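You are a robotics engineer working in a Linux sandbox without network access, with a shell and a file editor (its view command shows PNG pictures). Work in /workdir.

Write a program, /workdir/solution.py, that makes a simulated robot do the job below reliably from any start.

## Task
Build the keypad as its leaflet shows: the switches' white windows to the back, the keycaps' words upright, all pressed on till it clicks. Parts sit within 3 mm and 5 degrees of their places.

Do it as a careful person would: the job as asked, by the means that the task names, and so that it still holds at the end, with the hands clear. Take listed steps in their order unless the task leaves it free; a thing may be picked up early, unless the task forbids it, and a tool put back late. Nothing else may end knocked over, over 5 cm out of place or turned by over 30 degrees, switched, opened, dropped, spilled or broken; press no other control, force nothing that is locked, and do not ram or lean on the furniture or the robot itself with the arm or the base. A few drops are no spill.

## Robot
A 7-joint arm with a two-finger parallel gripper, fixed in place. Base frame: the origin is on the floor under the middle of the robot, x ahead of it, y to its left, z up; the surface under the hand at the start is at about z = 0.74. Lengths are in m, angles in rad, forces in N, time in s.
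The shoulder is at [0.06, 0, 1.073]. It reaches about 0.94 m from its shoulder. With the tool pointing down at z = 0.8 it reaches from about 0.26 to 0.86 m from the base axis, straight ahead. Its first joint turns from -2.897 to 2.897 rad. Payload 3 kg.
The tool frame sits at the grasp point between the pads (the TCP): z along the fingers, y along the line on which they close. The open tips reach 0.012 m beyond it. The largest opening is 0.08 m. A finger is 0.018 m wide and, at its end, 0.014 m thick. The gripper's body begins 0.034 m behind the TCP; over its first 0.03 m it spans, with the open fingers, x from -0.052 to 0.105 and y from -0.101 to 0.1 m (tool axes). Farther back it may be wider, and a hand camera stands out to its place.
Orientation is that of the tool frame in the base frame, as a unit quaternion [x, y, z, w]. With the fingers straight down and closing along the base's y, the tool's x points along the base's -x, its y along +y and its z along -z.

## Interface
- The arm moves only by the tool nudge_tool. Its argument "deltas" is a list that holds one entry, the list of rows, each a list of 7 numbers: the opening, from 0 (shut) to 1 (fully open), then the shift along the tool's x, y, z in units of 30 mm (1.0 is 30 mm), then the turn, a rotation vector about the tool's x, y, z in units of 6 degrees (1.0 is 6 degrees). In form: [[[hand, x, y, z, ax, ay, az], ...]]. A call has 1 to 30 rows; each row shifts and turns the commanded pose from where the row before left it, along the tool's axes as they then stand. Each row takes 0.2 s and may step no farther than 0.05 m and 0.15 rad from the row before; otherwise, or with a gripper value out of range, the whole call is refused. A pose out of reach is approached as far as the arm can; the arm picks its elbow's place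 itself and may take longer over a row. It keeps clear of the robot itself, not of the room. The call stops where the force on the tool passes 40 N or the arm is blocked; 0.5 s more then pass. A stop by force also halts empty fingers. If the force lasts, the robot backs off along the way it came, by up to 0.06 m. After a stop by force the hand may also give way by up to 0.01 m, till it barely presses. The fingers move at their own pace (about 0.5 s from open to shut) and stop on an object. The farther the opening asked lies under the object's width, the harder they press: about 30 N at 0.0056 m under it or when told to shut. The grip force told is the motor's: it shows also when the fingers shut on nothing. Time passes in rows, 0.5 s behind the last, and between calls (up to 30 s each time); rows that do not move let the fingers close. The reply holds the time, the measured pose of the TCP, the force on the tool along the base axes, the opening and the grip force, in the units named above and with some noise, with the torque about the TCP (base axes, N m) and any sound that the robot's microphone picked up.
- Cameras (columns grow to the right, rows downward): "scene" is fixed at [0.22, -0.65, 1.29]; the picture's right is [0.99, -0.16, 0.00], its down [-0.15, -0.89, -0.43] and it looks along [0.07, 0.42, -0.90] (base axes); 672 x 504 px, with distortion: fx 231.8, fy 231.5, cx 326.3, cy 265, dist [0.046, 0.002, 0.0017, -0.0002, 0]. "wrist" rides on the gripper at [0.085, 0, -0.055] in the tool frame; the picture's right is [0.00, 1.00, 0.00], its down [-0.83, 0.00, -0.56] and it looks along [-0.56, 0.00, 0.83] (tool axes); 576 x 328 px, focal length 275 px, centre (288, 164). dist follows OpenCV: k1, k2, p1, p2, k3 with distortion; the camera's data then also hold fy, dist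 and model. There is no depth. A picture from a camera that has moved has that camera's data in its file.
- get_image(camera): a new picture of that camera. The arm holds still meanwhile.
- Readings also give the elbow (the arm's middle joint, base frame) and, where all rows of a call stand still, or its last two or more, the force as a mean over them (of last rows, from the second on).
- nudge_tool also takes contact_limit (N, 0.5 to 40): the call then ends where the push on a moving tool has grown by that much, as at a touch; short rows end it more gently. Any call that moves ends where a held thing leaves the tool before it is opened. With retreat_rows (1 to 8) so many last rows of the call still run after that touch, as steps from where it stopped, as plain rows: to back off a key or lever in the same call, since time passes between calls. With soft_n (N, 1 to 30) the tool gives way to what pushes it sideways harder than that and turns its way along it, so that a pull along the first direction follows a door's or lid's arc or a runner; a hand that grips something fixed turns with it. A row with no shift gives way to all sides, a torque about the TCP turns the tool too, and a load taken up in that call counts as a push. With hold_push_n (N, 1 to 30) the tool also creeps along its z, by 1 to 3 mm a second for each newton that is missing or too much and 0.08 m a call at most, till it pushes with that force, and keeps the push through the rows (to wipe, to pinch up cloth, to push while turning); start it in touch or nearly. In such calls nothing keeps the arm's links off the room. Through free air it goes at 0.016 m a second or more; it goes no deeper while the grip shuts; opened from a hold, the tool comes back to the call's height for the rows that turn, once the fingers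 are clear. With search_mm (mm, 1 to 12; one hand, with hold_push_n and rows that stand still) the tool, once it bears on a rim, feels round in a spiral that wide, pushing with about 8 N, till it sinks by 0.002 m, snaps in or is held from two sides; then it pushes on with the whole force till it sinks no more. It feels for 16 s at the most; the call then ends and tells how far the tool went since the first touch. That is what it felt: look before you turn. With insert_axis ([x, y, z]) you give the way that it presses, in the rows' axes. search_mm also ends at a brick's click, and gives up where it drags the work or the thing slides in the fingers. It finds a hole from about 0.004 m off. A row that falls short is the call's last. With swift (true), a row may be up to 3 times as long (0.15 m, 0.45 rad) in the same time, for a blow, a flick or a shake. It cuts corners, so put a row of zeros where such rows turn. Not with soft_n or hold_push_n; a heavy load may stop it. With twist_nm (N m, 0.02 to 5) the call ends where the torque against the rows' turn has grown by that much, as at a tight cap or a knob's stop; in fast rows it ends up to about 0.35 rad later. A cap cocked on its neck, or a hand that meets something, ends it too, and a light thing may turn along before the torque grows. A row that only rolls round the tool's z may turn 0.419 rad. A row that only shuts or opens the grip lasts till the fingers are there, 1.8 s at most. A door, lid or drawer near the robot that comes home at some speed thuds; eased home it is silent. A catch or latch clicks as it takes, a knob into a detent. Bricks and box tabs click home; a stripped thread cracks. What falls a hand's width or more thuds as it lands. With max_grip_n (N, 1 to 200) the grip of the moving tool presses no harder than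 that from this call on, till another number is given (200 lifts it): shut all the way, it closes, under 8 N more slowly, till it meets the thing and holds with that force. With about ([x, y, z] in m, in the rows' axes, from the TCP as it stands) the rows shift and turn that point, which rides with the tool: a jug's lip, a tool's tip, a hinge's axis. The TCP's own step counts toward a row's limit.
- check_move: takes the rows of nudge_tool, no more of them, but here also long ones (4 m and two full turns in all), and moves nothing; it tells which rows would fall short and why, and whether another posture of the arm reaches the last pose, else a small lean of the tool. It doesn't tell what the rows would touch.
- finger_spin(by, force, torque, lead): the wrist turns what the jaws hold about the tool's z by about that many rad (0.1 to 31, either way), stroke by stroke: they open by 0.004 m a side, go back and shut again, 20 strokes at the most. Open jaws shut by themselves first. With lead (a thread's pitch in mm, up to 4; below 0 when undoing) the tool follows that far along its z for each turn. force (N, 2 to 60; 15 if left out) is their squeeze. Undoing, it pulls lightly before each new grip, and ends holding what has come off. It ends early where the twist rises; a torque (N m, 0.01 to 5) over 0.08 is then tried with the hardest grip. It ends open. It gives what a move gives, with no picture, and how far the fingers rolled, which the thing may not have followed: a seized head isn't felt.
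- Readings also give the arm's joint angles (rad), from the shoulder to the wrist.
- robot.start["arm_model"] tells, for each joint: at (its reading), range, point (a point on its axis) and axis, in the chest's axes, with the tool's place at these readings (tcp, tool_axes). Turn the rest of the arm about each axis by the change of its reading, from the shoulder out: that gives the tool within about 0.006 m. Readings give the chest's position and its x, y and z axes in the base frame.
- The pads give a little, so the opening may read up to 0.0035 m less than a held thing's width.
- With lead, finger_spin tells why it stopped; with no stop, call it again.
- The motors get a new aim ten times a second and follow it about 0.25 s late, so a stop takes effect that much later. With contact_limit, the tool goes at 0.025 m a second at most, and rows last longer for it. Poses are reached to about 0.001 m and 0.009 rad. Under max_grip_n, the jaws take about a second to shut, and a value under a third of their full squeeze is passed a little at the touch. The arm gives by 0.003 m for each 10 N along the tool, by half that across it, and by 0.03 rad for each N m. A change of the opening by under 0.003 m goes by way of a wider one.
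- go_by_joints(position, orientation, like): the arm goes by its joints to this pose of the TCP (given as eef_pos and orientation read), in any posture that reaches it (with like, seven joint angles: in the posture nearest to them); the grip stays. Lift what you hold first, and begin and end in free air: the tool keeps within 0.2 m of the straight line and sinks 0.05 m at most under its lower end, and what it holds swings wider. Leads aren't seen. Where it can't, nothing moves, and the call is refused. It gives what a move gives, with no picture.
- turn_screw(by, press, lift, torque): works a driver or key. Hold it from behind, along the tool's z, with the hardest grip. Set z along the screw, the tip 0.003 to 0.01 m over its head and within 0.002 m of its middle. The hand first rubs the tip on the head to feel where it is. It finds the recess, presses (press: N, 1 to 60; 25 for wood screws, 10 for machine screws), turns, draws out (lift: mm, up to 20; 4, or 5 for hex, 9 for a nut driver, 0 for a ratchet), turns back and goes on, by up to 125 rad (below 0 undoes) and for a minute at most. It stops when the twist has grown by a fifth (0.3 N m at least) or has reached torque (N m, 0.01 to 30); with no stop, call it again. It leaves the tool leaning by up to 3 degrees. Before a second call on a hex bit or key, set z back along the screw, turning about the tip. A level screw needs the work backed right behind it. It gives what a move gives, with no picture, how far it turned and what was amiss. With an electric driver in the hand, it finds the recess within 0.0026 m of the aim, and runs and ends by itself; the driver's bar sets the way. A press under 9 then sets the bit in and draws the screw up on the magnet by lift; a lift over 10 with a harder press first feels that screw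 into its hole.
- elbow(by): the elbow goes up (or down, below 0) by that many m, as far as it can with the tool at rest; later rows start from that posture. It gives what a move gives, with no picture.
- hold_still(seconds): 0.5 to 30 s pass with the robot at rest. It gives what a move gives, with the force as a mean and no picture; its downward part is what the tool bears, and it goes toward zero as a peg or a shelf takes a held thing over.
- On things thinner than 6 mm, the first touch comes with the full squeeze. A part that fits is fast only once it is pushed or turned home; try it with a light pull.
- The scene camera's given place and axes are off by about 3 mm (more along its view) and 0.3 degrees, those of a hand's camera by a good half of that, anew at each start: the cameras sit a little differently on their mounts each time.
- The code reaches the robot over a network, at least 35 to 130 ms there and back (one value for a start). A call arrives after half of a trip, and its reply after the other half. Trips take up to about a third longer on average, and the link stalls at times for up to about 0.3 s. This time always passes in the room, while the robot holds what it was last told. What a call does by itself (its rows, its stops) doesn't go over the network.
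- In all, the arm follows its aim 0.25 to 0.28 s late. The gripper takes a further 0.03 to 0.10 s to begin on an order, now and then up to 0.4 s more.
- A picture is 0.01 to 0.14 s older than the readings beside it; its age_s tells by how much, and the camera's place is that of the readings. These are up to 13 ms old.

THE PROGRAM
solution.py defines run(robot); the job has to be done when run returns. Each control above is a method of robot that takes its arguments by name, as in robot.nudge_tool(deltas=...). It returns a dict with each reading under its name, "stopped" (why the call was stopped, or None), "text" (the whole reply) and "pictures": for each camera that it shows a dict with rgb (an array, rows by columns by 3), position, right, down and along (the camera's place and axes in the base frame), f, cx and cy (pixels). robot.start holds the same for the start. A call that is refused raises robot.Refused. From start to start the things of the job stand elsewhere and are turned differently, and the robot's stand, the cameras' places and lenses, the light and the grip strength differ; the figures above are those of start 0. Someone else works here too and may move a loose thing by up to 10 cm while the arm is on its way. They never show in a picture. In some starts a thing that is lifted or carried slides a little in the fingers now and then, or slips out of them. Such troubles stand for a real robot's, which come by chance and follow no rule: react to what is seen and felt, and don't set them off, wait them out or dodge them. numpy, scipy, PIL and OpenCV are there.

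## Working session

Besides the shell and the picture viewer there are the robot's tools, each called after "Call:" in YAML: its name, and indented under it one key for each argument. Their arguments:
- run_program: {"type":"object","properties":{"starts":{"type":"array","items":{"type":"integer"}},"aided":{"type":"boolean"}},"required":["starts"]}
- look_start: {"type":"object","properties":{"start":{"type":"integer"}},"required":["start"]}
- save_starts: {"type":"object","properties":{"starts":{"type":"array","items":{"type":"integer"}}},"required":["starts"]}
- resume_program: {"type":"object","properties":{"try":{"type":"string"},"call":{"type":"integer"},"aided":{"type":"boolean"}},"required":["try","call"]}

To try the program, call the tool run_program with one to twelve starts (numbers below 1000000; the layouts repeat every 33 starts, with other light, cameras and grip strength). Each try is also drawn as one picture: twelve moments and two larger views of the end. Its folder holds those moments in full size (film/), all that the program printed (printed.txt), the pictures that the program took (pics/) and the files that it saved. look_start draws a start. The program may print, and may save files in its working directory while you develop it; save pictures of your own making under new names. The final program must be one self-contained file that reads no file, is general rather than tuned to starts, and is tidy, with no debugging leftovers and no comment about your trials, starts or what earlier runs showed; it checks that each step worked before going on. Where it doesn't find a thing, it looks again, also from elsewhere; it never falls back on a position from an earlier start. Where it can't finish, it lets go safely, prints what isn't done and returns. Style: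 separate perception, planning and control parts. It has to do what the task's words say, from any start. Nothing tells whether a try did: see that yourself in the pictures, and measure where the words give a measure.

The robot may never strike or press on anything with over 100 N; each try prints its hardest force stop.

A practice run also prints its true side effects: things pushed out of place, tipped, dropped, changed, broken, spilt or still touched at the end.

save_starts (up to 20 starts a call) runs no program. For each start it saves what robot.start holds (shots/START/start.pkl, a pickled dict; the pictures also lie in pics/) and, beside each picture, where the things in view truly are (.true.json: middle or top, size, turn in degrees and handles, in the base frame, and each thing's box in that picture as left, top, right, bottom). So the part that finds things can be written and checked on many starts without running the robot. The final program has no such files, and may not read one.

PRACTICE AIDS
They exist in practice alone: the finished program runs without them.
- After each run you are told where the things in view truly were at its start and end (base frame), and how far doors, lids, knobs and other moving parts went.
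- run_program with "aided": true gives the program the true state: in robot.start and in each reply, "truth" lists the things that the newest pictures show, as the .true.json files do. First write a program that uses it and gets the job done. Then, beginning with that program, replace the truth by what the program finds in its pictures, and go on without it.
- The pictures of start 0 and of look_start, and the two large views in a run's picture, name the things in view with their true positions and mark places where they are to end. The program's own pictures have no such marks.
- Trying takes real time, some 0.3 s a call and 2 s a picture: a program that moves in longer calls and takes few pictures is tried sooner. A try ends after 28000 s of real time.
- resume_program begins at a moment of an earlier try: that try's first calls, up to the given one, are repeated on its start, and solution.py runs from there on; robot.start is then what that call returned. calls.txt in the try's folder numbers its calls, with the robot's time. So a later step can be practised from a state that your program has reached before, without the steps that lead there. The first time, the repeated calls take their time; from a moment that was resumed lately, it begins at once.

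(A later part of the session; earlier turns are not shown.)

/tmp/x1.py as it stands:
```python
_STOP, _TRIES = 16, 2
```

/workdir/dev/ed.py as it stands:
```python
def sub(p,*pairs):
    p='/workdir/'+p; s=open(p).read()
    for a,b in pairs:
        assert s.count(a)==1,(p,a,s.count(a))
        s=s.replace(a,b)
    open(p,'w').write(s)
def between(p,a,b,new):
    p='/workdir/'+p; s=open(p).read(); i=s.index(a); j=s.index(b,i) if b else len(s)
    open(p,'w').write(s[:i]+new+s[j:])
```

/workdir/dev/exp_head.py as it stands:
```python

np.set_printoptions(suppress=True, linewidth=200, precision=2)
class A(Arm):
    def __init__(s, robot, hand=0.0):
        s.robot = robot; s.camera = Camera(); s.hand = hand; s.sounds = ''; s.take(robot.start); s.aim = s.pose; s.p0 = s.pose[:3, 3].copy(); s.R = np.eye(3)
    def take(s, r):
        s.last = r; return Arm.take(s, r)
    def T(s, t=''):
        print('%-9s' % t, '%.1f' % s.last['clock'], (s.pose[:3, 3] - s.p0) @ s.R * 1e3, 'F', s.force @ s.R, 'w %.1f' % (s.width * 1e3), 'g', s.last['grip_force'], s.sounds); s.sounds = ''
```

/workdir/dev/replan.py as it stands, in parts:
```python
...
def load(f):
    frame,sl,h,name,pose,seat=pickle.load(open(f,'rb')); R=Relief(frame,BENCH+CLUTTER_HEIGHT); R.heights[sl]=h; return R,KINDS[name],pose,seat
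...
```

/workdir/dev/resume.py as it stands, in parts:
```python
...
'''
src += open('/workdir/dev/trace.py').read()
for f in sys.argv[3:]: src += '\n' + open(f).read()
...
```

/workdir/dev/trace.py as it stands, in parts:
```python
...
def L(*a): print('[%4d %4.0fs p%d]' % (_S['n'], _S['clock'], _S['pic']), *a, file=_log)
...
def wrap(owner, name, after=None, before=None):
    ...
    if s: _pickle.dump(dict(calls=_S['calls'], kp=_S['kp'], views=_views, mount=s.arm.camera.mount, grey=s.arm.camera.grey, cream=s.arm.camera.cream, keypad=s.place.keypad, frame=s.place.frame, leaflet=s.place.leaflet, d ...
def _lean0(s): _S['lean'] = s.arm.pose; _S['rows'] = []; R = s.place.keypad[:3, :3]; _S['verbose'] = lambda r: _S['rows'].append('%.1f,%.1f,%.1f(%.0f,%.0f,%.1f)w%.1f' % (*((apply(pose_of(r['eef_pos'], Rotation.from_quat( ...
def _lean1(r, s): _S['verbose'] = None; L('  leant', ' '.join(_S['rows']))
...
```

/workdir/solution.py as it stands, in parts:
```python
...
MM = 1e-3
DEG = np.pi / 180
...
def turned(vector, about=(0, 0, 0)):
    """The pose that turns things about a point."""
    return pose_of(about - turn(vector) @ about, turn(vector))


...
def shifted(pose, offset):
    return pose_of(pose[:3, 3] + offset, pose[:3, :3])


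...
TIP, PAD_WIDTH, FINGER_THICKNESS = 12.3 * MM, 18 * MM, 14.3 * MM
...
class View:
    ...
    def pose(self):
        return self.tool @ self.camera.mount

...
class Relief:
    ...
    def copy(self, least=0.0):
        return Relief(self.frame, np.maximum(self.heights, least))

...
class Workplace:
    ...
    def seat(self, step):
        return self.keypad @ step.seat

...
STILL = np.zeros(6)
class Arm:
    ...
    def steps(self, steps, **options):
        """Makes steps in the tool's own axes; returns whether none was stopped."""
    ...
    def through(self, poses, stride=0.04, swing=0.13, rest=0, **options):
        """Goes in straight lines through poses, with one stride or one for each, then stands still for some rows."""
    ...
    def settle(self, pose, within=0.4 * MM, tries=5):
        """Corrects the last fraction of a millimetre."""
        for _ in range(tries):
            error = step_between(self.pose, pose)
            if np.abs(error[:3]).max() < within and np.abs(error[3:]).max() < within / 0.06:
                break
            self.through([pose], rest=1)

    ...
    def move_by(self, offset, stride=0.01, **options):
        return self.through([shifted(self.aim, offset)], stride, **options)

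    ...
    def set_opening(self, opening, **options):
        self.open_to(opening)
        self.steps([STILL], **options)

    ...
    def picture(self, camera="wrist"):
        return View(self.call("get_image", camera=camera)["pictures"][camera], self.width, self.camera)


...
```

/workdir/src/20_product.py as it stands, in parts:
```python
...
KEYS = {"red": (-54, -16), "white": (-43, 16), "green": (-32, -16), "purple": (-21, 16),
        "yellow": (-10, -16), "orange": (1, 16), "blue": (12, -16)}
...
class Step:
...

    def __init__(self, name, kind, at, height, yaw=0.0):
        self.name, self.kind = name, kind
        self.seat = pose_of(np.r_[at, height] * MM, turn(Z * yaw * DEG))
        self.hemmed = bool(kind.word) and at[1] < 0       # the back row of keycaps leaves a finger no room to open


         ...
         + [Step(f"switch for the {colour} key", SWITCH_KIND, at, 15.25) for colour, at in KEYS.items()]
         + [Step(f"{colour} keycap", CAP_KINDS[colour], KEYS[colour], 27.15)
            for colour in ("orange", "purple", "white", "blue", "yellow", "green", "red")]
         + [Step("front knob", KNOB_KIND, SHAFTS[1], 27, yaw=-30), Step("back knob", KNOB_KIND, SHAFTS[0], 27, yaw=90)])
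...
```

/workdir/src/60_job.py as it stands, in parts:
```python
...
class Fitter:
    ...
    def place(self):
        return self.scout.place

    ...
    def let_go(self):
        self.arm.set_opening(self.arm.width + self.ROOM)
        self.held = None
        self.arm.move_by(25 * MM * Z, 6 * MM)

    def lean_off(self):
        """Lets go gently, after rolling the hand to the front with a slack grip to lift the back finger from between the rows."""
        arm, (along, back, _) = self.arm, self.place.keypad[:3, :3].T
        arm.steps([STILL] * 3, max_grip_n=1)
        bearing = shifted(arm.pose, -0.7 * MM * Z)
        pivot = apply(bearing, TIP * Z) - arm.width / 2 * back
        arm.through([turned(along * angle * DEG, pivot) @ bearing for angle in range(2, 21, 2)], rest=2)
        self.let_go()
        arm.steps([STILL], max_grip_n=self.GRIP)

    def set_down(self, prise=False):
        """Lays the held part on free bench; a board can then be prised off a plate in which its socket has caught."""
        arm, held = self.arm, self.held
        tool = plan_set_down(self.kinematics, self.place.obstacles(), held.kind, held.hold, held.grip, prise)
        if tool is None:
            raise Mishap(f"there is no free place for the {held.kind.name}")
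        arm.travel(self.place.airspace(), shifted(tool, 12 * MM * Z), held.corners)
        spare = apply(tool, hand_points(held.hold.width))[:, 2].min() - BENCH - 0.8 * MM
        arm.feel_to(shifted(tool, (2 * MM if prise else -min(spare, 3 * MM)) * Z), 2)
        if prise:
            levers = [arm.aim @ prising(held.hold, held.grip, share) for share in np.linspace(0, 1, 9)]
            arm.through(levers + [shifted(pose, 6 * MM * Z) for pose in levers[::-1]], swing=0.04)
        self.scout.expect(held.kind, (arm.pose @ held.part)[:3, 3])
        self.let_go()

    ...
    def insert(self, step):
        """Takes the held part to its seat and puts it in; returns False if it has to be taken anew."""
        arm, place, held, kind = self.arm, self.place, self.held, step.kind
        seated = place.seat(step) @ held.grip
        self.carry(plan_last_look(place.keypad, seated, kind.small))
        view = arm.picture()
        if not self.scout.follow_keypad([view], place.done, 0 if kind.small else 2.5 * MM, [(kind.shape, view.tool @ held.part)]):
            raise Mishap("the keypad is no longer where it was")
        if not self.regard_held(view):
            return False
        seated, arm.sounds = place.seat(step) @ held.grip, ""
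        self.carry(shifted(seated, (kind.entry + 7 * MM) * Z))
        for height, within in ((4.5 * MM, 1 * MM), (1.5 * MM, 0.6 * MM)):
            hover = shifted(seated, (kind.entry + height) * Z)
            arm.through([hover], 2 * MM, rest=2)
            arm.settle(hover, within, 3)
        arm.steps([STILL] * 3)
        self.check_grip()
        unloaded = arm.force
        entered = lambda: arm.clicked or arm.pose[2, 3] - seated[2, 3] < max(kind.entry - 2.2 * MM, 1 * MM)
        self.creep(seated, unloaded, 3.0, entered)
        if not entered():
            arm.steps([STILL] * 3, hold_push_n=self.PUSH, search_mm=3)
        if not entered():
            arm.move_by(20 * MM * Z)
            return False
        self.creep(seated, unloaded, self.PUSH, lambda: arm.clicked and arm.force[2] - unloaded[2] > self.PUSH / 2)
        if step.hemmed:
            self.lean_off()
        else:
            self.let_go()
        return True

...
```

```bash
cd /workdir; python - <<'EOF'
import glob,re
for f in sorted(glob.glob('runs/06[345]_start*/log.txt')):
    step=off=cre=None; heard=[]; slip=None
    for l in open(f):
        if 'STEP' in l: step=l.split('STEP')[1].split()[0]; heard=[]
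        if 'picked' in l: off=l.split('picked')[1].strip(); heard=[]
        if 'regard_held' in l: slip=l.split('moved [')[1].split()[0]
        if 'HEARD' in l: heard.append(l.split('HEARD')[1].split('[')[0].strip())
        if 'creep' in l: cre=l.split()[-1]
        if 'leant' in l: print(f.split('/')[1][9:], step, off.split('off')[1], slip, '|', cre, '|', ' '.join(l.split('leant')[1].split()[1:3]), l.split()[-1].split(')')[0].split(',')[-1], heard)
EOF
```

```text
77 blue  [0.15 0.   0.22] 1.05 | 0.5,0.3,0.1(-1,-1,5.3) | -0.5,0.5,-0.4(1,1,0.2)w18.5 -0.3,-0.0,-0.2(0,-1,1.0)w19.8 -0.2 ['snap']
77 yellow  [-0.25  0.    0.34] -0.2 | 0.6,0.1,0.7(-0,-2,4.7) | -0.2,-0.3,0.6(1,-1,0.3)w18.1 -0.3,-0.2,0.6(0,0,-0.0)w20.9 -0.1 ['snap']
77 green  [-0.23  0.    0.5 ] 0.86 | 0.8,-0.1,-0.2(-1,-1,5.1) | -0.3,0.3,-0.8(-0,0,-0.0)w18.3 -0.4,0.5,-0.6(-0,1,1.6)w23.3 -0.2 ['snap']
77 red  [-0.24  0.   -0.22] 0.51 | -0.4,0.4,0.4(-0,0,3.0) | -0.1,-0.5,1.7(-0,1,0.0)w18.3 -0.1,-0.5,1.7(0,0,0.0)w22.3 0.0 ['snap']
77 blue  [ 0.58  0.   -0.23] 0.8 | 0.2,-0.1,0.5(-2,-1,3.3) | 0.0,-0.1,1.9(-0,1,0.4)w18.4 0.0,-0.1,1.9(-0,-0,0.1)w22.2 0.1 ['snap']
77 yellow  [0.2  0.   0.64] -0.59 | -0.4,-0.0,-0.2(-1,-1,4.9) | -0.3,-0.5,2.1(1,-0,0.6)w18.2 -0.3,-0.5,2.1(0,-0,0.0)w21.4 0.3 ['snap']
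77 green  [-0.05  0.    0.43] 0.8 | 0.6,-0.1,0.0(1,-2,4.9) | -0.1,-0.5,2.5(0,-1,0.4)w18.3 0.1,0.2,2.3(0,-0,0.3)w20.1 0.0 ['snap']
77 red  [0.45 0.   0.33] 1.73 | -0.1,0.5,2.3(-0,-2,4.7) | -0.0,-0.2,2.7(0,-3,1.2)w18.1 -0.1,0.9,2.7(0,-0,0.1)w22.2 0.0 ['snap']
100 blue  [-0.15  0.    0.4 ] -0.28 | -0.4,0.1,-0.3(-1,-2,5.1) | -0.3,-0.5,2.1(-0,-2,-0.3)w18.6 0.2,0.0,1.7(0,0,-0.1)w21.6 -0.0 ['snap']
100 yellow  [-0.01  0.    0.52] 2.08 | 0.1,-0.5,-0.7(2,-2,5.8) | -0.5,-0.4,2.9(0,-2,-0.1)w18.0 -0.6,1.1,3.3(-0,1,0.5)w23.6 -0.0 ['snap', 'pop']
100 green  [ 0.22  0.   -1.01] 0.04 | -0.6,-0.1,4.3(-1,-3,6.6) | 0.5,-0.1,2.6(-0,-0,0.1)w17.9 0.5,-0.1,2.6(-0,0,0.0)w22.0 -0.1 ['snap']
100 red  [-0.23  0.   -0.05] -2.5 | 0.2,-0.7,0.9(-0,-1,5.3) | -0.3,-0.5,2.5(-2,-2,0.6)w18.0 0.2,0.2,3.2(-0,-0,0.2)w21.8 -0.2 ['snap']
101 blue  [-0.24  0.   -0.16] -0.46 | 0.3,0.3,0.0(0,-2,3.2) | -0.4,-0.2,2.8(-1,-1,1.9)w18.5 -0.1,-0.3,2.7(-0,0,0.5)w20.5 0.1 ['snap']
101 yellow  [ 0.27  0.   -0.2 ] 0.16 | 0.2,0.1,3.2(-1,-2,5.2) | -0.3,-0.8,3.1(-0,-0,0.7)w18.0 -0.3,-0.8,2.9(0,-0,0.1)w21.5 0.1 ['snap']
101 green  [0.04 0.   0.46] -1.16 | -1.2,0.2,-0.5(-3,-1,3.4) | 1.1,0.0,3.1(0,-2,0.8)w18.6 0.6,0.1,1.8(0,-0,0.3)w22.1 -0.3 ['snap']
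101 red  [-0.19  0.    0.32] 0.33 | -0.4,-0.3,0.3(-1,-0,2.9) | -0.4,-0.5,3.4(-0,-1,0.3)w17.9 0.0,-0.5,3.2(-0,-0,0.2)w19.8 0.2 ['snap']
102 blue  [-0.15  0.   -0.52] -0.17 | 0.7,0.5,0.7(0,-1,5.4) | -0.3,0.0,1.5(0,-1,-2.9)w18.5 -0.3,0.4,1.7(-0,-0,-0.5)w20.5 -0.0 ['snap']
102 yellow  [-0.43  0.    0.32] -0.02 | 0.0,-0.1,0.3(-2,1,3.4) | 0.2,-0.5,2.6(-0,-0,1.0)w17.8 0.2,-0.6,2.5(-0,0,0.2)w21.0 -0.2 ['snap']
102 green  [-0.55  0.   -0.36] -0.29 | -0.5,0.0,0.1(-0,-2,5.3) | 0.0,-0.0,2.2(0,0,-0.1)w18.3 0.0,-0.0,2.1(-0,0,0.0)w21.4 -0.1 ['snap', 'pop']
102 red  [0.22 0.   0.09] 1.23 | -0.6,-0.3,-0.3(-1,0,3.0) | -0.2,0.1,2.0(-0,0,0.2)w18.2 -0.2,0.1,2.0(0,0,-0.2)w19.9 -0.4 ['snap', 'pop']
103 blue  [-0.43  0.   -1.02] 0.39 | -0.9,0.2,0.6(-4,-0,4.9) | 0.6,-1.6,1.2(-0,-4,-2.2)w18.8 0.6,-1.5,1.6(-0,-0,0.2)w22.5 -0.1 ['snap']
103 yellow  [ 0.29  0.   -0.05] 0.48 | -0.4,-0.1,0.2(-1,-2,5.1) | -0.1,-0.6,1.6(-1,1,-0.4)w18.2 0.2,-0.7,1.6(-0,0,0.5)w21.5 0.3 ['snap']
103 green  [ 0.92  0.   -0.4 ] 1.41 | -1.7,-0.2,0.4(-0,-5,11.6) | 0.1,0.4,2.0(-0,0,0.2)w18.3 0.1,0.4,2.0(0,0,0.3)w20.5 0.1 ['snap', 'pop']
103 red  [0.04 0.   0.3 ] 0.91 | -0.8,0.1,0.0(-0,-2,5.0) | -0.1,-0.3,2.5(0,-1,1.9)w18.0 -0.2,-0.3,2.5(-0,0,0.4)w22.1 -0.3 ['snap']
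104 blue  [-0.29  0.   -0.26] 0.55 | 0.2,0.1,0.0(-0,-2,4.5) | 0.2,-0.6,2.0(-1,-1,0.1)w18.2 1.0,0.3,3.0(-0,1,-0.0)w21.8 0.1 ['snap', 'pop']
104 yellow  [ 0.11  0.   -0.2 ] 1.25 | 0.1,0.4,-0.3(0,-2,4.7) | -0.5,-2.6,1.0(-1,-5,-0.2)w17.8 -0.8,-1.4,0.9(-0,2,-0.8)w21.7 0.2 ['snap']
104 green  [-0.06  0.   -0.04] 0.39 | -0.0,0.5,0.2(1,-1,4.6) | -0.5,-2.0,1.3(-2,-3,-0.6)w17.9 -0.4,-2.3,0.5(-2,-3,-1.2)w21.0 0.3 ['snap', 'pop, pop']
104 red  [0.12 0.   0.18] -0.25 | -0.6,0.2,0.5(-0,-1,4.5) | -0.1,0.0,0.0(-1,0,0.0)w18.4 -0.2,0.0,-0.1(0,0,-0.3)w21.7 0.1 ['snap']
105 blue  [-0.15  0.   -0.34] -0.03 | 0.5,0.5,-0.0(0,-2,4.9) | 0.3,-0.1,2.9(-0,0,0.4)w18.1 0.3,-0.1,2.8(-0,0,0.0)w19.2 -0.1 ['snap', 'pop']
105 yellow  [-0.01  0.   -0.11] 0.39 | 0.4,0.9,0.1(0,-2,4.9) | 0.0,0.4,2.0(0,0,0.1)w18.3 -0.1,0.5,2.0(-0,0,0.0)w22.3 -0.5 ['snap', 'pop']
105 green  [0.06 0.   0.7 ] -0.07 | 0.4,0.6,0.0(0,-1,4.9) | -0.0,-0.5,2.2(-0,0,0.5)w17.7 0.1,-0.6,2.0(-0,0,-0.1)w19.8 0.1 ['snap']
105 red  [-0.17  0.    0.45] 0.81 | 1.3,0.9,-0.2(1,-1,5.2) | -0.7,-0.8,1.1(-1,-2,-2.4)w18.7 0.3,-0.6,2.0(-0,-0,-0.4)w21.2 0.0 ['snap']
106 blue  [-0.05  0.    0.08] -0.32 | 0.9,-0.5,-0.4(0,-2,4.8) | 0.5,-1.5,3.1(-2,-3,1.3)w18.5 0.3,-0.8,2.7(-0,-0,0.4)w22.3 0.1 ['snap']
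106 yellow  [-0.38  0.    0.16] -2.99 | -0.6,0.5,1.9(-3,1,4.3) | -0.3,-0.4,2.2(1,1,1.1)w17.6 -0.4,-0.7,1.9(-0,0,0.1)w19.1 0.2 ['snap']
106 green  [ 0.03  0.   -0.48] -0.53 | -0.7,0.5,-0.7(-1,-1,5.2) | 0.2,-0.0,1.9(0,2,-0.0)w18.3 0.1,-0.6,2.0(-0,1,-0.4)w22.6 -0.3 ['snap', 'pop']
85 blue  [-0.72  0.   -0.06] -0.26 | 0.3,0.6,0.4(0,-1,5.5) | 0.5,-0.6,2.2(0,-0,2.4)w18.3 0.4,-0.8,2.0(-0,0,0.4)w20.0 0.2 ['snap']
85 yellow  [-0.44  0.   -0.6 ] 0.02 | 0.2,0.1,0.2(-0,-1,5.7) | 0.6,-0.0,2.8(-0,-1,0.3)w18.3 0.6,-0.0,2.8(0,-0,0.2)w22.4 -0.4 ['snap']
85 green  [0.26 0.   1.16] -0.65 | 0.0,0.0,-0.0(1,-1,5.3) | 0.9,-0.5,2.5(-0,0,0.2)w18.0 0.9,-0.5,2.4(0,0,0.0)w22.0 0.1 ['snap']
85 red  [-0.29  0.   -0.18] -0.17 | -0.2,-0.2,0.5(-2,-0,4.7) | -0.0,-1.2,2.8(1,-0,0.6)w17.9 -0.3,-1.1,2.8(0,-0,-0.2)w21.3 0.2 ['snap']
92 blue  [ 0.06  0.   -0.22] 1. | 0.1,0.3,-0.2(1,-1,5.0) | -0.2,-0.6,2.6(0,0,-0.1)w18.3 -0.2,-0.6,2.6(-0,0,-0.1)w19.7 0.2 ['snap', 'pop']
92 yellow  [ 0.41  0.   -0.2 ] -0.23 | 0.5,0.4,0.1(-0,-0,5.1) | -0.2,-0.5,1.6(-2,-2,0.0)w18.1 -0.1,-0.3,1.6(-1,-0,-0.4)w21.0 -0.8 ['snap', 'pop']
94 blue  [0.64 0.   0.3 ] -0.14 | -0.7,-0.3,0.9(-2,-2,3.5) | -0.4,-0.5,2.9(-1,-0,0.9)w17.6 -0.4,-0.4,2.8(0,-0,0.2)w20.6 0.0 ['snap']
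94 yellow  [-0.39  0.   -0.38] 0.68 | 0.1,-0.3,0.1(2,-3,3.0) | -0.3,0.3,1.8(-0,0,0.0)w18.2 -0.3,0.3,1.9(0,-0,-0.2)w22.5 -0.4 ['snap', 'pop, pop']
94 green  [-0.21  0.    0.03] 0.67 | 0.4,0.3,-0.3(-0,-2,5.2) | 0.0,-2.3,1.7(0,-3,-1.5)w17.9 0.0,-0.8,1.9(-1,-1,-2.6)w21.4 0.3 ['snap', 'pop']
94 red  [-0.03  0.    0.54] -1.85 | -0.3,0.6,2.0(-0,-0,4.8) | -0.3,-1.1,2.1(-1,-3,-1.8)w17.9 -0.2,1.3,3.3(-1,1,-0.5)w23.0 -0.1 ['snap', 'pop']
95 blue  [-0.47  0.    0.23] -0.12 | -0.4,-0.1,2.6(0,-1,5.2) | 0.5,-0.2,2.9(0,-3,1.4)w18.0 0.2,-0.2,1.9(0,-0,0.5)w22.9 -0.1 ['snap']
95 yellow  [0.97 0.   0.18] 0.35 | 0.6,-0.5,3.9(1,-3,4.9) | -0.3,-0.6,2.5(-0,1,0.1)w18.4 -0.4,-0.7,2.4(0,0,0.0)w20.5 0.1 ['snap', 'pop']
95 green  [ 0.22  0.   -0.18] 0.29 | -0.1,-0.5,0.1(-0,-2,5.2) | 0.0,0.1,3.1(0,0,0.3)w18.7 0.0,0.1,3.1(0,0,0.2)w22.4 0.1 ['snap', 'pop, pop']
95 red  [0.13 0.   0.11] -0.46 | -0.4,-0.8,0.3(0,-3,7.5) | -0.3,-1.1,2.1(-0,-4,0.6)w17.8 -0.5,0.2,2.4(0,-0,0.0)w21.2 0.0 ['snap', 'pop']
```

```bash
cd /workdir; python - <<'EOF'
import pickle, numpy as np
from scipy.spatial.transform import Rotation
np.set_printoptions(suppress=True, precision=2, linewidth=200)
st=pickle.load(open('runs/056_start77/state.pkl','rb'))
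for k,kw,r in st['calls']:
    if (1152<r['clock']<1164 or 1215<r['clock']<1224) and 'deltas' in kw:
        R=Rotation.from_quat(r['orientation']).as_matrix(); tip=np.array(r['eef_pos'])+R[:,2]*0.0123
        print(r['clock'], len(kw['deltas'][0]), 'hand %.1f'%(kw['deltas'][0][0][0]*80), {a:b for a,b in kw.items() if a!='deltas'}, tip*1e3, 'F',r['force'], 'w',r['width'], r['grip_force'], r.get('heard',''))
EOF
python - <<'EOF'
import cv2, numpy as np
im=cv2.imread('/workdir/runs/065_start92/film.png'); print(im.shape)
EOF
ls runs/065_start92/film | head -20
```

```text
1152.7 20 hand 23.0 {} [ 349.65 -446.31  775.7 ] F [0.2, -0.3, -0.5] w 0.0224 0.0 
1153.7 2 hand 23.0 {} [ 349.37 -447.2   767.4 ] F [0.4, 0.4, -0.2] w 0.0224 0.1 
1156.7 12 hand 23.0 {'contact_limit': 3} [ 348.37 -449.4   747.7 ] F [0.5, 0.7, 0.9] w 0.0224 0.0 
1157.7 2 hand 23.0 {} [ 348.17 -448.54  747.8 ] F [-0.3, -0.2, -0.2] w 0.0224 0.2 
1158.7 2 hand 23.0 {} [ 348.55 -448.51  747.8 ] F [0.1, -0.3, -0.1] w 0.0224 0.1 
1159.6 2 hand 23.0 {} [ 349.65 -448.31  749.  ] F [-0.2, -0.6, 0.8] w 0.0224 0.1 
1161.1 1 hand 0.0 {'max_grip_n': 20} [ 349.4 -449.1  750.8] F [-0.4, -0.4, 0.5] w 0.0 26.4 
1162.5 4 hand 0.0 {} [ 349.5 -449.2  750.8] F [0.0, 0.5, -0.4] w 0.0 26.0 
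1163.4 1 hand 3.5 {} [ 349.5 -449.2  750.8] F [-0.1, 0.5, 0.9] w 0.0042 0.1 
1218.0 12 hand 23.0 {'contact_limit': 3} [ 350.05 -448.28  746.2 ] F [0.3, -0.3, 0.2] w 0.0231 0.0 
1219.0 2 hand 23.0 {} [ 349.05 -448.18  746.4 ] F [-0.8, 0.4, 0.5] w 0.0231 0.1 
1219.9 2 hand 23.0 {} [ 349.05 -448.18  746.3 ] F [0.6, -0.3, 0.0] w 0.0231 0.1 
1220.9 2 hand 23.0 {} [ 349.05 -448.28  747.1 ] F [-0.5, -0.5, -0.5] w 0.0231 0.1 
1222.2 1 hand 0.0 {'max_grip_n': 20} [ 350.1  -449.63  750.9 ] F [-0.3, 2.7, 12.0] w 0.0041 1.6 
1223.0 4 hand 0.0 {} [ 350.1  -448.93  751.  ] F [0.4, 0.0, 1.6] w 0.0 28.9 
(1000, 1280, 3)
00_0s.png
01_56s.png
02_157s.png
03_251s.png
04_391s.png
05_609s.png
06_945s.png
07_1172s.png
08_1455s.png
09_1795s.png
10_2475s.png
11_2794s.png
```

```bash
cd /workdir; grep -n " 1159.6 \| 1158.7 \| 1161.1 " runs/056_start77/calls.txt; cat > /tmp/e.py <<'EOF'
def run(robot):
    a = A(robot, 23 / 80); a.R = np.eye(3)
    base = a.pose.copy(); base[:3, 3] = (0.349, -0.4485, 0.7455 + TIP)
    a.p0 = base[:3, 3].copy()
    for f, tips in ((1, 1), (5, 1), (7.5, 1), (10, 1), (14, 1), (5, 2.5), (10, 2.5)):
        print('force', f, 'tips', tips)
        t = shifted(base, tips * MM * Z)
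        a.through([t], 2 * MM, rest=2); a.settle(t, 0.4 * MM); a.T('at')
        a.set_opening(0, max_grip_n=f); a.T('shut')
        a.steps([STILL] * 5); a.T('still')
        a.steps([STILL] * 5); a.T('still')
        a.move_by(15 * MM * Z, 6 * MM, rest=2); a.T('up')
        a.steps([STILL] * 25); a.T('still')
        a.picture()
        a.through([shifted(t, 0.5 * MM * Z)], 2 * MM, rest=2); a.T('down')
        a.set_opening(23 * MM, max_grip_n=20)
EOF
cat src/*.py dev/exp_head.py /tmp/e.py > solution.py
```

```text
623:623 1158.7 s nudge_tool
624:624 1159.6 s nudge_tool
625:625 1161.1 s nudge_tool
```

Call:
resume_program:
  try: "056_start77"
  call: 624

```text
start 77: the program ran to its end; ended at 1301 s after 92 calls; force stops 0; side effects: kp cap blue is still touched; picture: runs/066_start77/film.png
truly, at the start (base frame, m): keypad board middle [0.68, 0.048, 0.751], turned -159.0 degrees; switch plate middle [0.759, -0.254, 0.754], turned -90.0 degrees; key switch middle [0.788, -0.111, 0.749], turned -9.0 degrees; red keycap middle [0.562, -0.46, 0.751], turned -74.0 degrees; key switch middle [0.466, -0.244, 0.749], turned 131.0 degrees; green keycap middle [0.397, -0.349, 0.745], turned 15.0 degrees; key switch middle [0.385, -0.215, 0.749], turned 93.0 degrees; yellow keycap middle [0.35, -0.312, 0.745], turned 169.0 degrees; key switch middle [0.655, -0.142, 0.749], turned -2.0 degrees; blue keycap middle [0.751, -0.5, 0.745], turned -63.0 degrees; key switch middle [0.784, -0.047, 0.749], turned -164.0 degrees; white keycap middle [0.657, -0.48, 0.751], turned -69.0 degrees; key switch middle [0.599, -0.148, 0.749], turned -172.0 degrees; purple keycap middle [0.713, -0.478, 0.745], turned 9.0 degrees; key switch middle [0.474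, -0.184, 0.749], turned 38.0 degrees; orange keycap middle [0.683, -0.521, 0.751], turned 104.0 degrees
truly, at the end (base frame, m): keypad board middle [0.56, -0.254, 0.769], turned -90.0 degrees; switch plate middle [0.56, -0.254, 0.764], turned -90.0 degrees; key switch middle [0.544, -0.2, 0.768], turned -91.0 degrees; red keycap middle [0.562, -0.46, 0.751], turned -74.0 degrees; key switch middle [0.544, -0.266, 0.768], turned -89.0 degrees; green keycap middle [0.397, -0.349, 0.745], turned 15.0 degrees; key switch middle [0.544, -0.244, 0.768], turned -90.0 degrees; key switch middle [0.544, -0.222, 0.768], turned -90.0 degrees; blue keycap middle [0.342, -0.452, 0.745], turned -75.0 degrees; white keycap middle [0.576, -0.211, 0.779], turned -90.0 degrees; purple keycap middle [0.576, -0.233, 0.779], turned -90.0 degrees; orange keycap middle [0.576, -0.255, 0.779], turned -90.0 degrees; knurled knob middle [0.491, -0.318, 0.748], turned -48.0 degrees; knurled knob middle [0.719, -0.364, 0.748], turned 91.0 degrees; copper heat sink middle [0.55, -0.584, 0.756], turned -90.0 degrees; keycap board middle [0.602, -0.451, 0.743], turned -88.0 degrees
w 16.7 g 5.3 
force 7.5 tips 1
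at        1206.3 [-0.3  0.4  0.2] F [ 0.1  -0.11 -0.02] w 22.7 g 0.0 
shut      1207.5 [-0.3  0.4  0.3] F [0.06 0.04 0.17] w 16.5 g 9.0 
still     1209.0 [-0.3  0.4  0.3] F [ 0.02 -0.09  0.25] w 16.5 g 10.0 
still     1210.6 [-0.3  0.4  0.3] F [ 0.1  -0.24 -0.12] w 16.5 g 9.9 
up        1212.2 [ 0.6  0.7 15.2] F [-0.18  0.06 -0.02] w 16.5 g 9.5 
still     1217.8 [ 0.6  0.8 15.1] F [-0.07 -0.09 -0.05] w 16.5 g 9.0 
down      1220.2 [-0.2  0.3  1.9] F [ 0.17 -0.1   0.3 ] w 16.5 g 9.7 
force 10 tips 1
at        1227.2 [-0.3  0.3  1.8] F [-0.1  0.1 -0.6] w 22.5 g 0.0 
shut      1228.4 [ 0.2 -1.2  3.5] F [-0.1   0.04  2.64] w 14.5 g 8.6 
still     1230.0 [ 0.1 -1.1  3.6] F [-0.08  0.07  5.03] w 14.4 g 8.8 
still     1231.5 [ 0.1 -1.1  3.6] F [ 0.07 -0.18  4.73] w 14.4 g 8.9 
up        1232.7 [-0.9  0.4  7.7] F [-0.7  0.4  0.1] w 0.0 g 9.4 
still     1238.3 [-0.8  0.3  7.6] F [-0.02 -0.04  0.05] w 0.0 g 10.2 
down      1240.1 [ 1.  -0.4  5.2] F [0.   2.11 6.05] w 0.0 g 9.4 
force 14 tips 1
at        1244.2 [-0.3  0.3  1.4] F [ 0.  -0.7 -0.8] w 23.0 g 0.0 
shut      1246.0 [-0.4  0.1  4.6] F [0.54 0.16 3.42] w 13.9 g 11.6 
still     1247.7 [-0.4  0.2  4.9] F [-0.25  0.22  6.21] w 13.4 g 11.6 
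still     1249.0 [-0.8  0.   5.4] F [-0.15  0.73  7.1 ] w 0.0 g 7.7 
up        1250.6 [ 0.6  0.2 20. ] F [-0.45 -0.17 -0.01] w 0.0 g 7.9 
still     1256.1 [ 0.6  0.1 20.1] F [-0.02  0.05 -0.06] w 0.0 g 7.7 
down      1259.2 [1.  0.1 5.3] F [0.09 3.01 9.1 ] w 0.0 g 8.6 
force 5 tips 2.5
at        1266.8 [-0.5  0.1  3.1] F [ 0.7  0.4 -0.4] w 23.0 g 0.1 
shut      1268.0 [-0.5 -0.2  3.6] F [-0.35 -0.24  1.22] w 15.1 g 3.5 
still     1269.5 [-0.5 -0.3  3.3] F [-0.01 -0.11  2.28] w 15.2 g 4.1 
still     1271.1 [-0.5 -0.3  3.3] F [-0.16 -0.08  2.14] w 15.2 g 3.8 
up        1272.2 [-0.5  0.4  9.6] F [ 0.4 -0.5  0.1] w 0.0 g 19.6 
still     1277.8 [-0.6  0.2  9.4] F [0.03 0.03 0.01] w 0.0 g 19.3 
down      1279.7 [-0.1 -0.4  5.6] F [0.17 0.85 4.05] w 0.0 g 19.3 
force 10 tips 2.5
at        1287.3 [0.6 0.9 2.7] F [-0.1 -0.4  0.1] w 23.2 g 0.1 
shut      1288.6 [ 0.8 -0.2  4.2] F [-0.25  0.15  2.14] w 14.2 g 7.8 
still     1290.2 [ 0.9 -0.2  4.2] F [-0.51 -0.34  4.4 ] w 14.2 g 7.4 
still     1291.8 [ 0.9 -0.1  4.2] F [-0.46 -0.18  4.31] w 14.2 g 7.4 
up        1292.9 [-0.5 -0.3  7.3] F [-0.2  0.8  0.9] w 0.1 g 24.7 
still     1298.5 [-0.5 -0.2  7.1] F [-0.02  0.05  0.13] w 0.1 g 24.8 
down      1300.1 [ 0.6 -0.2  5.4] F [ 0.07 -0.54  3.15] w 0.1 g 25.6
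```

```bash
cd /workdir; head -18 runs/066_start77/printed.txt; ls runs/066_start77/pics | tail -14; python - <<'EOF'
import cv2, numpy as np, glob
fs=sorted(glob.glob('runs/066_start77/pics/*_wrist.png'))[-7:]
ims=[cv2.imread(f)[::-1,::-1] for f in fs[:4]]
ims=[cv2.resize(i[20:220,170:400],None,fx=3,fy=3,interpolation=cv2.INTER_CUBIC) for i in ims]
cv2.imwrite('/tmp/a.png',np.vstack([np.hstack(ims[:2]),np.hstack(ims[2:])]))
EOF
```

```text
force 1 tips 1
at        1165.0 [-0.4 -0.9  0.6] F [-0.1  0.1  0.9] w 23.5 g 0.1 
shut      1166.2 [-0.3 -0.4  1.8] F [ 0.03 -0.3   1.07] w 15.9 g 3.7 
still     1168.3 [-0.3  0.2  1. ] F [ 0.08 -0.01  3.77] w 16.7 g 4.9 
still     1169.9 [-0.4  0.2  1.5] F [0.03 0.15 1.62] w 16.3 g 3.0 
up        1171.0 [-1.1  0.8  7.7] F [0.6 0.8 0.2] w 7.1 g 0.0 
still     1176.6 [-1.   0.6  7.5] F [ 0.02 -0.14 -0.03] w 0.0 g 0.0 
down      1178.4 [ 0.8 -0.8  5.2] F [-1.73  2.23  8.79] w 0.0 g 0.1 
force 5 tips 1
at        1184.4 [0.2 0.2 1.1] F [ 0.3 -0.3  0.9] w 23.0 g 0.1 
shut      1186.3 [0.2 0.2 1.2] F [ 0.12 -0.07 -0.06] w 16.7 g 4.6 
still     1187.8 [0.1 0.2 1.2] F [ 0.04  0.03 -0.02] w 16.7 g 4.8 
still     1189.4 [0.1 0.2 1.2] F [-0.08 -0.02 -0.1 ] w 16.7 g 4.6 
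up        1191.0 [-0.2  0.6 15.3] F [ 0.14 -0.13  0.03] w 16.7 g 5.4 
still     1196.5 [-0.2  0.6 15.2] F [ 0.08 -0.05 -0.06] w 16.7 g 4.6 
down      1199.2 [0.6 0.5 2.5] F [-0.34  0.07 -0.27] w 16.7 g 5.3 
force 7.5 tips 1
at        1206.3 [-0.3  0.4  0.2] F [ 0.1  -0.11 -0.02] w 22.7 g 0.0 
695_wrist.json
695_wrist.png
707_wrist.json
707_wrist.png
722_wrist.json
722_wrist.png
736_wrist.json
736_wrist.png
746_wrist.json
746_wrist.png
760_wrist.json
760_wrist.png
775_wrist.json
775_wrist.png
```

View /tmp/a.png

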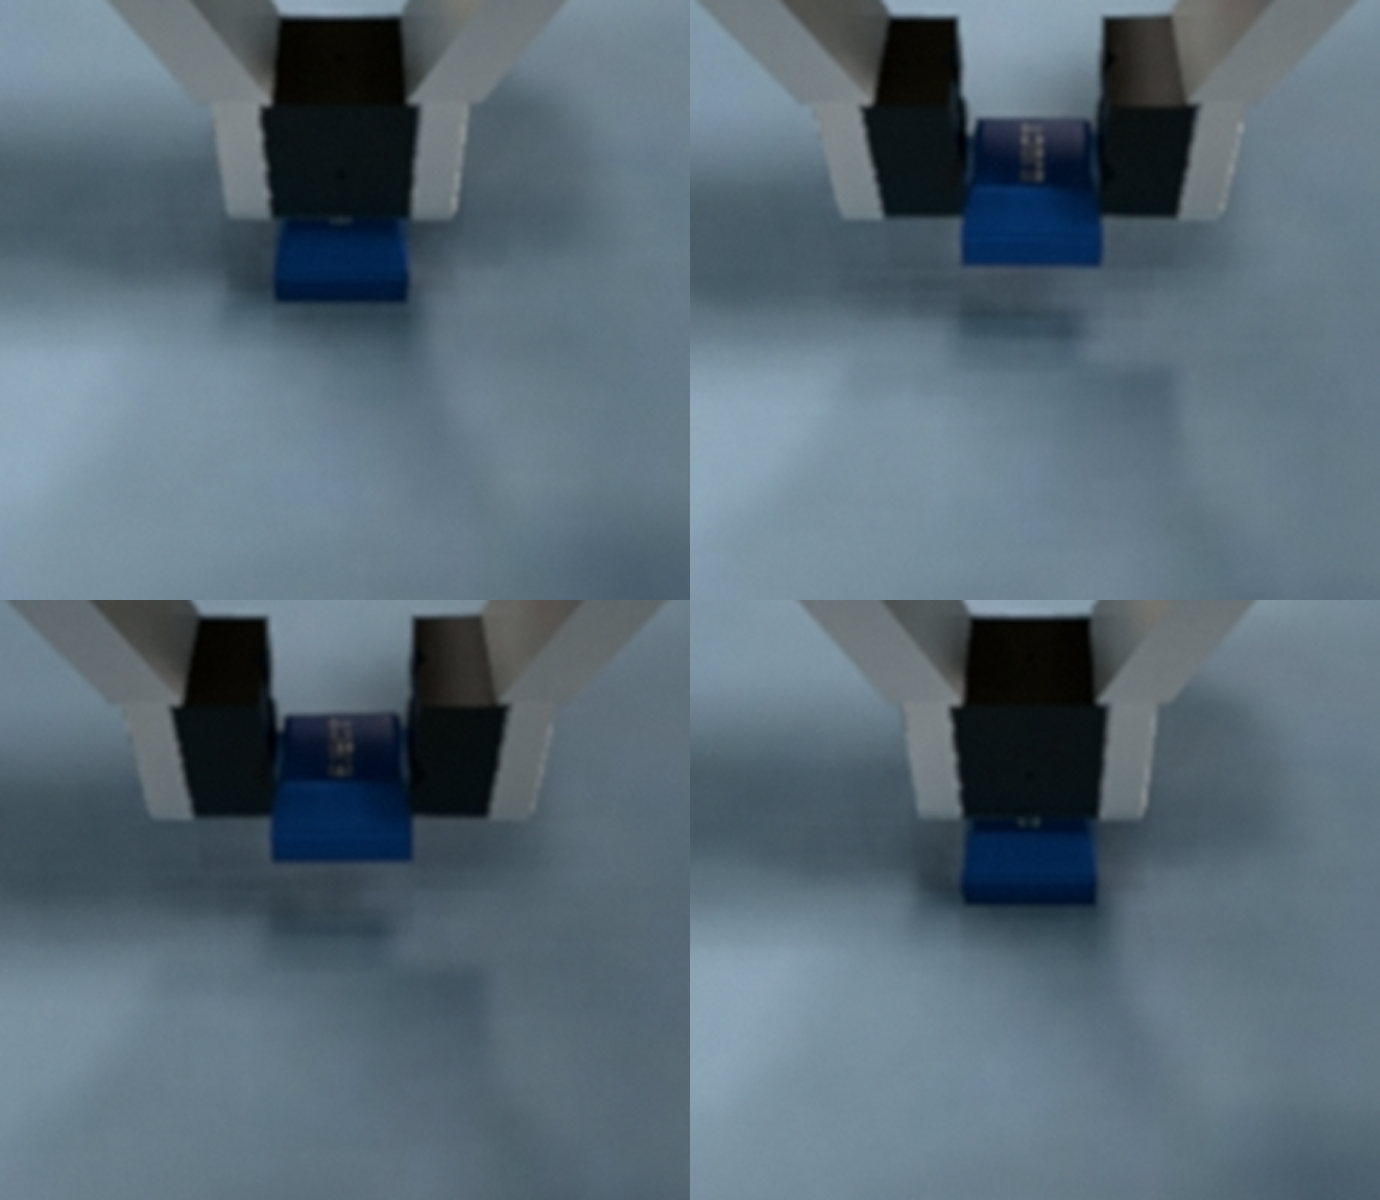

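```bash
cd /workdir; cat > /tmp/e.py <<'EOF'
def run(robot):
    a = A(robot, 23 / 80); a.R = np.eye(3)
    base = a.pose.copy(); base[:3, 3] = (0.349, -0.4485, 0.7455 + TIP)
    a.p0 = base[:3, 3].copy()
    t = shifted(base, -3 * MM * Z); a.through([t], 2 * MM, rest=2); a.settle(t); a.set_opening(0, max_grip_n=10); a.steps([STILL] * 3); a.T('skirt'); a.set_opening(23 * MM, max_grip_n=20)
    for tips in (-0.7, -0.1, 0.5, 1.1, 1.7):
        for f in (4, 6, 7.5, 10, 20):
            t = shifted(base, tips * MM * Z)
            a.through([t], 2 * MM, rest=2); a.settle(t, 0.3 * MM); p = (a.pose[:3, 3] - a.p0) * 1e3
            a.set_opening(0, max_grip_n=f); a.steps([STILL] * 5)
            print('f %4.1f' % f, p, '->', (a.pose[:3, 3] - a.p0) * 1e3, 'Fz %.1f w %.1f g %.1f' % (a.force[2], a.width * 1e3, a.last['grip_force']))
            a.set_opening(23 * MM, max_grip_n=20)
EOF
cat src/*.py dev/exp_head.py /tmp/e.py > solution.py
```

```text
(no output)
```

Call:
resume_program:
  try: "056_start77"
  call: 624

```text
start 77: the program ran to its end; ended at 1405 s after 217 calls; force stops 1, the hardest at 40 N; side effects: none; picture: runs/067_start77/film.png
truly, at the start (base frame, m): keypad board middle [0.68, 0.048, 0.751], turned -159.0 degrees; switch plate middle [0.759, -0.254, 0.754], turned -90.0 degrees; key switch middle [0.788, -0.111, 0.749], turned -9.0 degrees; red keycap middle [0.562, -0.46, 0.751], turned -74.0 degrees; key switch middle [0.466, -0.244, 0.749], turned 131.0 degrees; green keycap middle [0.397, -0.349, 0.745], turned 15.0 degrees; key switch middle [0.385, -0.215, 0.749], turned 93.0 degrees; yellow keycap middle [0.35, -0.312, 0.745], turned 169.0 degrees; key switch middle [0.655, -0.142, 0.749], turned -2.0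 degrees; blue keycap middle [0.751, -0.5, 0.745], turned -63.0 degrees; key switch middle [0.784, -0.047, 0.749], turned -164.0 degrees; white keycap middle [0.657, -0.48, 0.751], turned -69.0 degrees; key switch middle [0.599, -0.148, 0.749], turned -172.0 degrees; purple keycap middle [0.713, -0.478, 0.745], turned 9.0 degrees; key switch middle [0.474, -0.184, 0.749], turned 38.0 degrees; orange keycap middle [0.683, -0.521, 0.751], turned 104.0 degrees
truly, at the end (base frame, m): keypad board middle [0.56, -0.254, 0.769], turned -90.0 degrees; switch plate middle [0.56, -0.254, 0.764], turned -90.0 degrees; key switch middle [0.544, -0.2, 0.768], turned -91.0 degrees; red keycap middle [0.562, -0.46, 0.751], turned -74.0 degrees; key switch middle [0.544, -0.266, 0.768], turned -89.0 degrees; green keycap middle [0.397, -0.349, 0.745], turned 15.0 degrees; key switch middle [0.544, -0.244, 0.768], turned -90.0 degrees; key switch middle [0.544, -0.222, 0.768], turned -90.0 degrees; blue keycap middle [0.349, -0.451, 0.745], turned -75.0 degrees; white keycap middle [0.576, -0.211, 0.779], turned -90.0 degrees; purple keycap middle [0.576, -0.233, 0.779], turned -90.0 degrees; orange keycap middle [0.576, -0.255, 0.779], turned -90.0 degrees; knurled knob middle [0.491, -0.318, 0.748], turned -48.0 degrees; knurled knob middle [0.719, -0.364, 0.748], turned 91.0 degrees; copper heat sink middle [0.55, -0.584, 0.756], turned -90.0 degrees; keycap board middle [0.602, -0.451, 0.743], turned -88.0 degrees
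skirt     1167.8 [-0.3 -0.2 -3.3] F [0.28 0.19 0.13] w 17.4 g 9.3 
f  4.0 [-0.1 -0.2 -1. ] -> [-0.1 -0.2 -1.1] Fz 0.1 w 17.8 g 4.3
f  6.0 [-0.5  0.6 -0.4] -> [-0.4  0.1  1.2] Fz 3.6 w 16.3 g 6.1
f  7.5 [ 0.3 -0.2 -0.7] -> [ 0.6 -0.3 -0.2] Fz 1.8 w 17.1 g 6.5
f 10.0 [-0.8 -0.3 -0.2] -> [ 0.6 -0.1  2.6] Fz 4.8 w 15.2 g 7.5
f 20.0 [ 0.6  0.4 -0.8] -> [ 0.6  0.4 -0.6] Fz 0.2 w 16.9 g 17.6
f  4.0 [-0.2  0.4 -0.5] -> [-0.2  0.4 -0.5] Fz -0.1 w 17.8 g 7.0
f  6.0 [-0.5  0.  -0.1] -> [-0.5  0.  -0.1] Fz 0.0 w 17.7 g 5.9
f  7.5 [-0.4 -0.2  0.1] -> [-0.4 -0.3 -0.3] Fz -0.2 w 17.0 g 9.4
f 10.0 [-0.1 -0.1 -0.2] -> [-0.1 -0.1 -0.2] Fz -0.0 w 16.9 g 9.6
f 20.0 [-0.1 -0.1 -0.2] -> [ 0.4  0.  -0.3] Fz 0.1 w 16.6 g 18.4
f  4.0 [-0.3  0.   0.8] -> [-0.3  0.   0.8] Fz 0.2 w 16.7 g 4.1
f  6.0 [0.1 0.  1. ] -> [ 0.3 -0.8  2.5] Fz 4.1 w 15.8 g 7.3
f  7.5 [ 0.2 -0.4 -0.5] -> [ 0.3 -0.9  2.1] Fz 3.0 w 15.5 g 4.9
f 10.0 [0.  0.4 1.1] -> [0.2 0.4 1.1] Fz -0.1 w 16.2 g 8.9
f 20.0 [ 0.3 -0.6 -0.2] -> [ 0.5 -1.1  5.4] Fz 0.1 w 0.0 g 28.6
f  4.0 [-0.8 -0.1  0.5] -> [-0.5 -0.2  2. ] Fz 2.9 w 15.9 g 5.4
f  6.0 [-0.1 -0.2  0.8] -> [ 0.2 -0.7  3.2] Fz 3.7 w 15.0 g 6.2
f  7.5 [0.  0.2 1.4] -> [0.1 0.1 1.5] Fz 1.9 w 16.0 g 6.2
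f 10.0 [0.1 0.  0.8] -> [ 0.3 -0.4  4. ] Fz 4.6 w 14.5 g 7.4
f 20.0 [0.  0.3 0.5] -> [ 0.8 -0.3  5.5] Fz 3.1 w 0.1 g 1.4
f  4.0 [-0.4  0.9  1.5] -> [-0.4 -0.1  3.3] Fz 3.4 w 15.3 g 5.2
f  6.0 [0.6 0.  1.3] -> [0.8 0.1 1.8] Fz -0.2 w 15.7 g 7.9
f  7.5 [ 0.7 -0.8  1.6] -> [ 0.9 -1.   2.9] Fz 2.5 w 15.3 g 7.1
f 10.0 [-0.3 -0.3  1.3] -> [-0.4 -0.6  3.6] Fz 3.9 w 14.7 g 7.9
f 20.0 [-0.1  0.1  1.3] -> [ 0.2 -1.1  5.3] Fz 9.5 w 0.0 g 29.1
```

```bash
cd /workdir; python - <<'EOF'
import sys; sys.path.insert(0,'dev')
from ed import *
between('src/60_job.py', "    def lean_off(self):", "    def set_down(", '')
sub('src/60_job.py', ("""        if step.hemmed:
            self.lean_off()
        else:
            self.let_go()
""", """        self.let_go()
"""),
("        seated = place.seat(step) @ held.grip\n", "        seated = place.seat(step) @ step.lean @ held.grip\n"),
("seated, arm.sounds = place.seat(step) @ held.grip, \"\"", "seated, arm.sounds = place.seat(step) @ step.lean @ held.grip, \"\""))
sub('src/20_product.py', ("        self.hemmed = bool(kind.word) and at[1] < 0       # the back row of keycaps leaves a finger no room to open\n",
"        self.lean = turned(X * lean * DEG, (0, 0, -4.5 * MM))\n"),
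("height, yaw=0.0):\n        self.name", "height, yaw=0.0, lean=0.0):\n        self.name"),
("""CAP_KINDS[colour], KEYS[colour], 27.15)
""", """CAP_KINDS[colour], KEYS[colour], 27.15, lean=12 * (KEYS[colour][1] < 0))
"""))
s=open('dev/trace.py').read()
s=s[:s.index('def _lean0')]+'''def _lg0(s): _S['lean'] = s.arm.pose; _S['rows'] = []; R = s.place.keypad[:3, :3]; _S['verbose'] = lambda r: _S['rows'].append('%.1f,%.1f,%.1f(%.0f,%.0f,%.1f)w%.1f' % (*((np.array(r['eef_pos']) - _S['lean'][:3, 3]) @ R * 1e3), *(np.array(r.get('mean force', r['force'])) @ R), r['width'] * 1e3))
def _lg1(r, s): _S['verbose'] = None; L('  released', ' '.join(_S['rows']))
wrap(Fitter, 'let_go', _lg1, _lg0)
'''
open('dev/trace.py','w').write(s)
EOF
python dev/resume.py 053_start77 12 /tmp/x1.py; python -m py_compile solution.py
```

```text
(no output)
```

Call:
resume_program:
  try: "056_start77"
  call: 599

```text
start 77: the program ran to its end; ended at 1537 s after 207 calls; force stops 0; side effects: none; picture: runs/068_start77/film.png
truly, at the start (base frame, m): keypad board middle [0.68, 0.048, 0.751], turned -159.0 degrees; switch plate middle [0.759, -0.254, 0.754], turned -90.0 degrees; key switch middle [0.788, -0.111, 0.749], turned -9.0 degrees; red keycap middle [0.562, -0.46, 0.751], turned -74.0 degrees; key switch middle [0.466, -0.244, 0.749], turned 131.0 degrees; green keycap middle [0.397, -0.349, 0.745], turned 15.0 degrees; key switch middle [0.385, -0.215, 0.749], turned 93.0 degrees; yellow keycap middle [0.35, -0.312, 0.745], turned 169.0 degrees; key switch middle [0.655, -0.142, 0.749], turned -2.0 degrees; blue keycap middle [0.751, -0.5, 0.745], turned -63.0 degrees; key switch middle [0.784, -0.047, 0.749], turned -164.0 degrees; white keycap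 middle [0.657, -0.48, 0.751], turned -69.0 degrees; key switch middle [0.599, -0.148, 0.749], turned -172.0 degrees; purple keycap middle [0.713, -0.478, 0.745], turned 9.0 degrees; key switch middle [0.474, -0.184, 0.749], turned 38.0 degrees; orange keycap middle [0.683, -0.521, 0.751], turned 104.0 degrees
truly, at the end (base frame, m): keypad board middle [0.562, -0.253, 0.769], turned -91.0 degrees; switch plate middle [0.562, -0.253, 0.764], turned -91.0 degrees; red keycap middle [0.547, -0.199, 0.779], turned -92.0 degrees; green keycap middle [0.547, -0.221, 0.779], turned -89.0 degrees; yellow keycap middle [0.546, -0.243, 0.779], turned -92.0 degrees; blue keycap middle [0.546, -0.265, 0.779], turned -90.0 degrees; white keycap middle [0.579, -0.211, 0.781], turned -92.0 degrees; purple keycap middle [0.578, -0.233, 0.779], turned -91.0 degrees; orange keycap middle [0.578, -0.255, 0.779], turned -91.0 degrees; knurled knob middle [0.491, -0.318, 0.748], turned -48.0 degrees; knurled knob middle [0.719, -0.364, 0.748], turned 91.0 degrees; keypad base middle [0.562, -0.253, 0.756], turned -91.0 degrees; plate rest middle [0.715, -0.255, 0.747], turned -90.0 degrees; switch rack middle [0.635, -0.07, 0.746], turned -90.0 degrees; keycap board middle [0.602, -0.451, 0.743], turned -88.0 degrees; keypad leaflet middle [0.924, -0.255, 0.873], turned -90.0 degrees
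The keypad is built.
```

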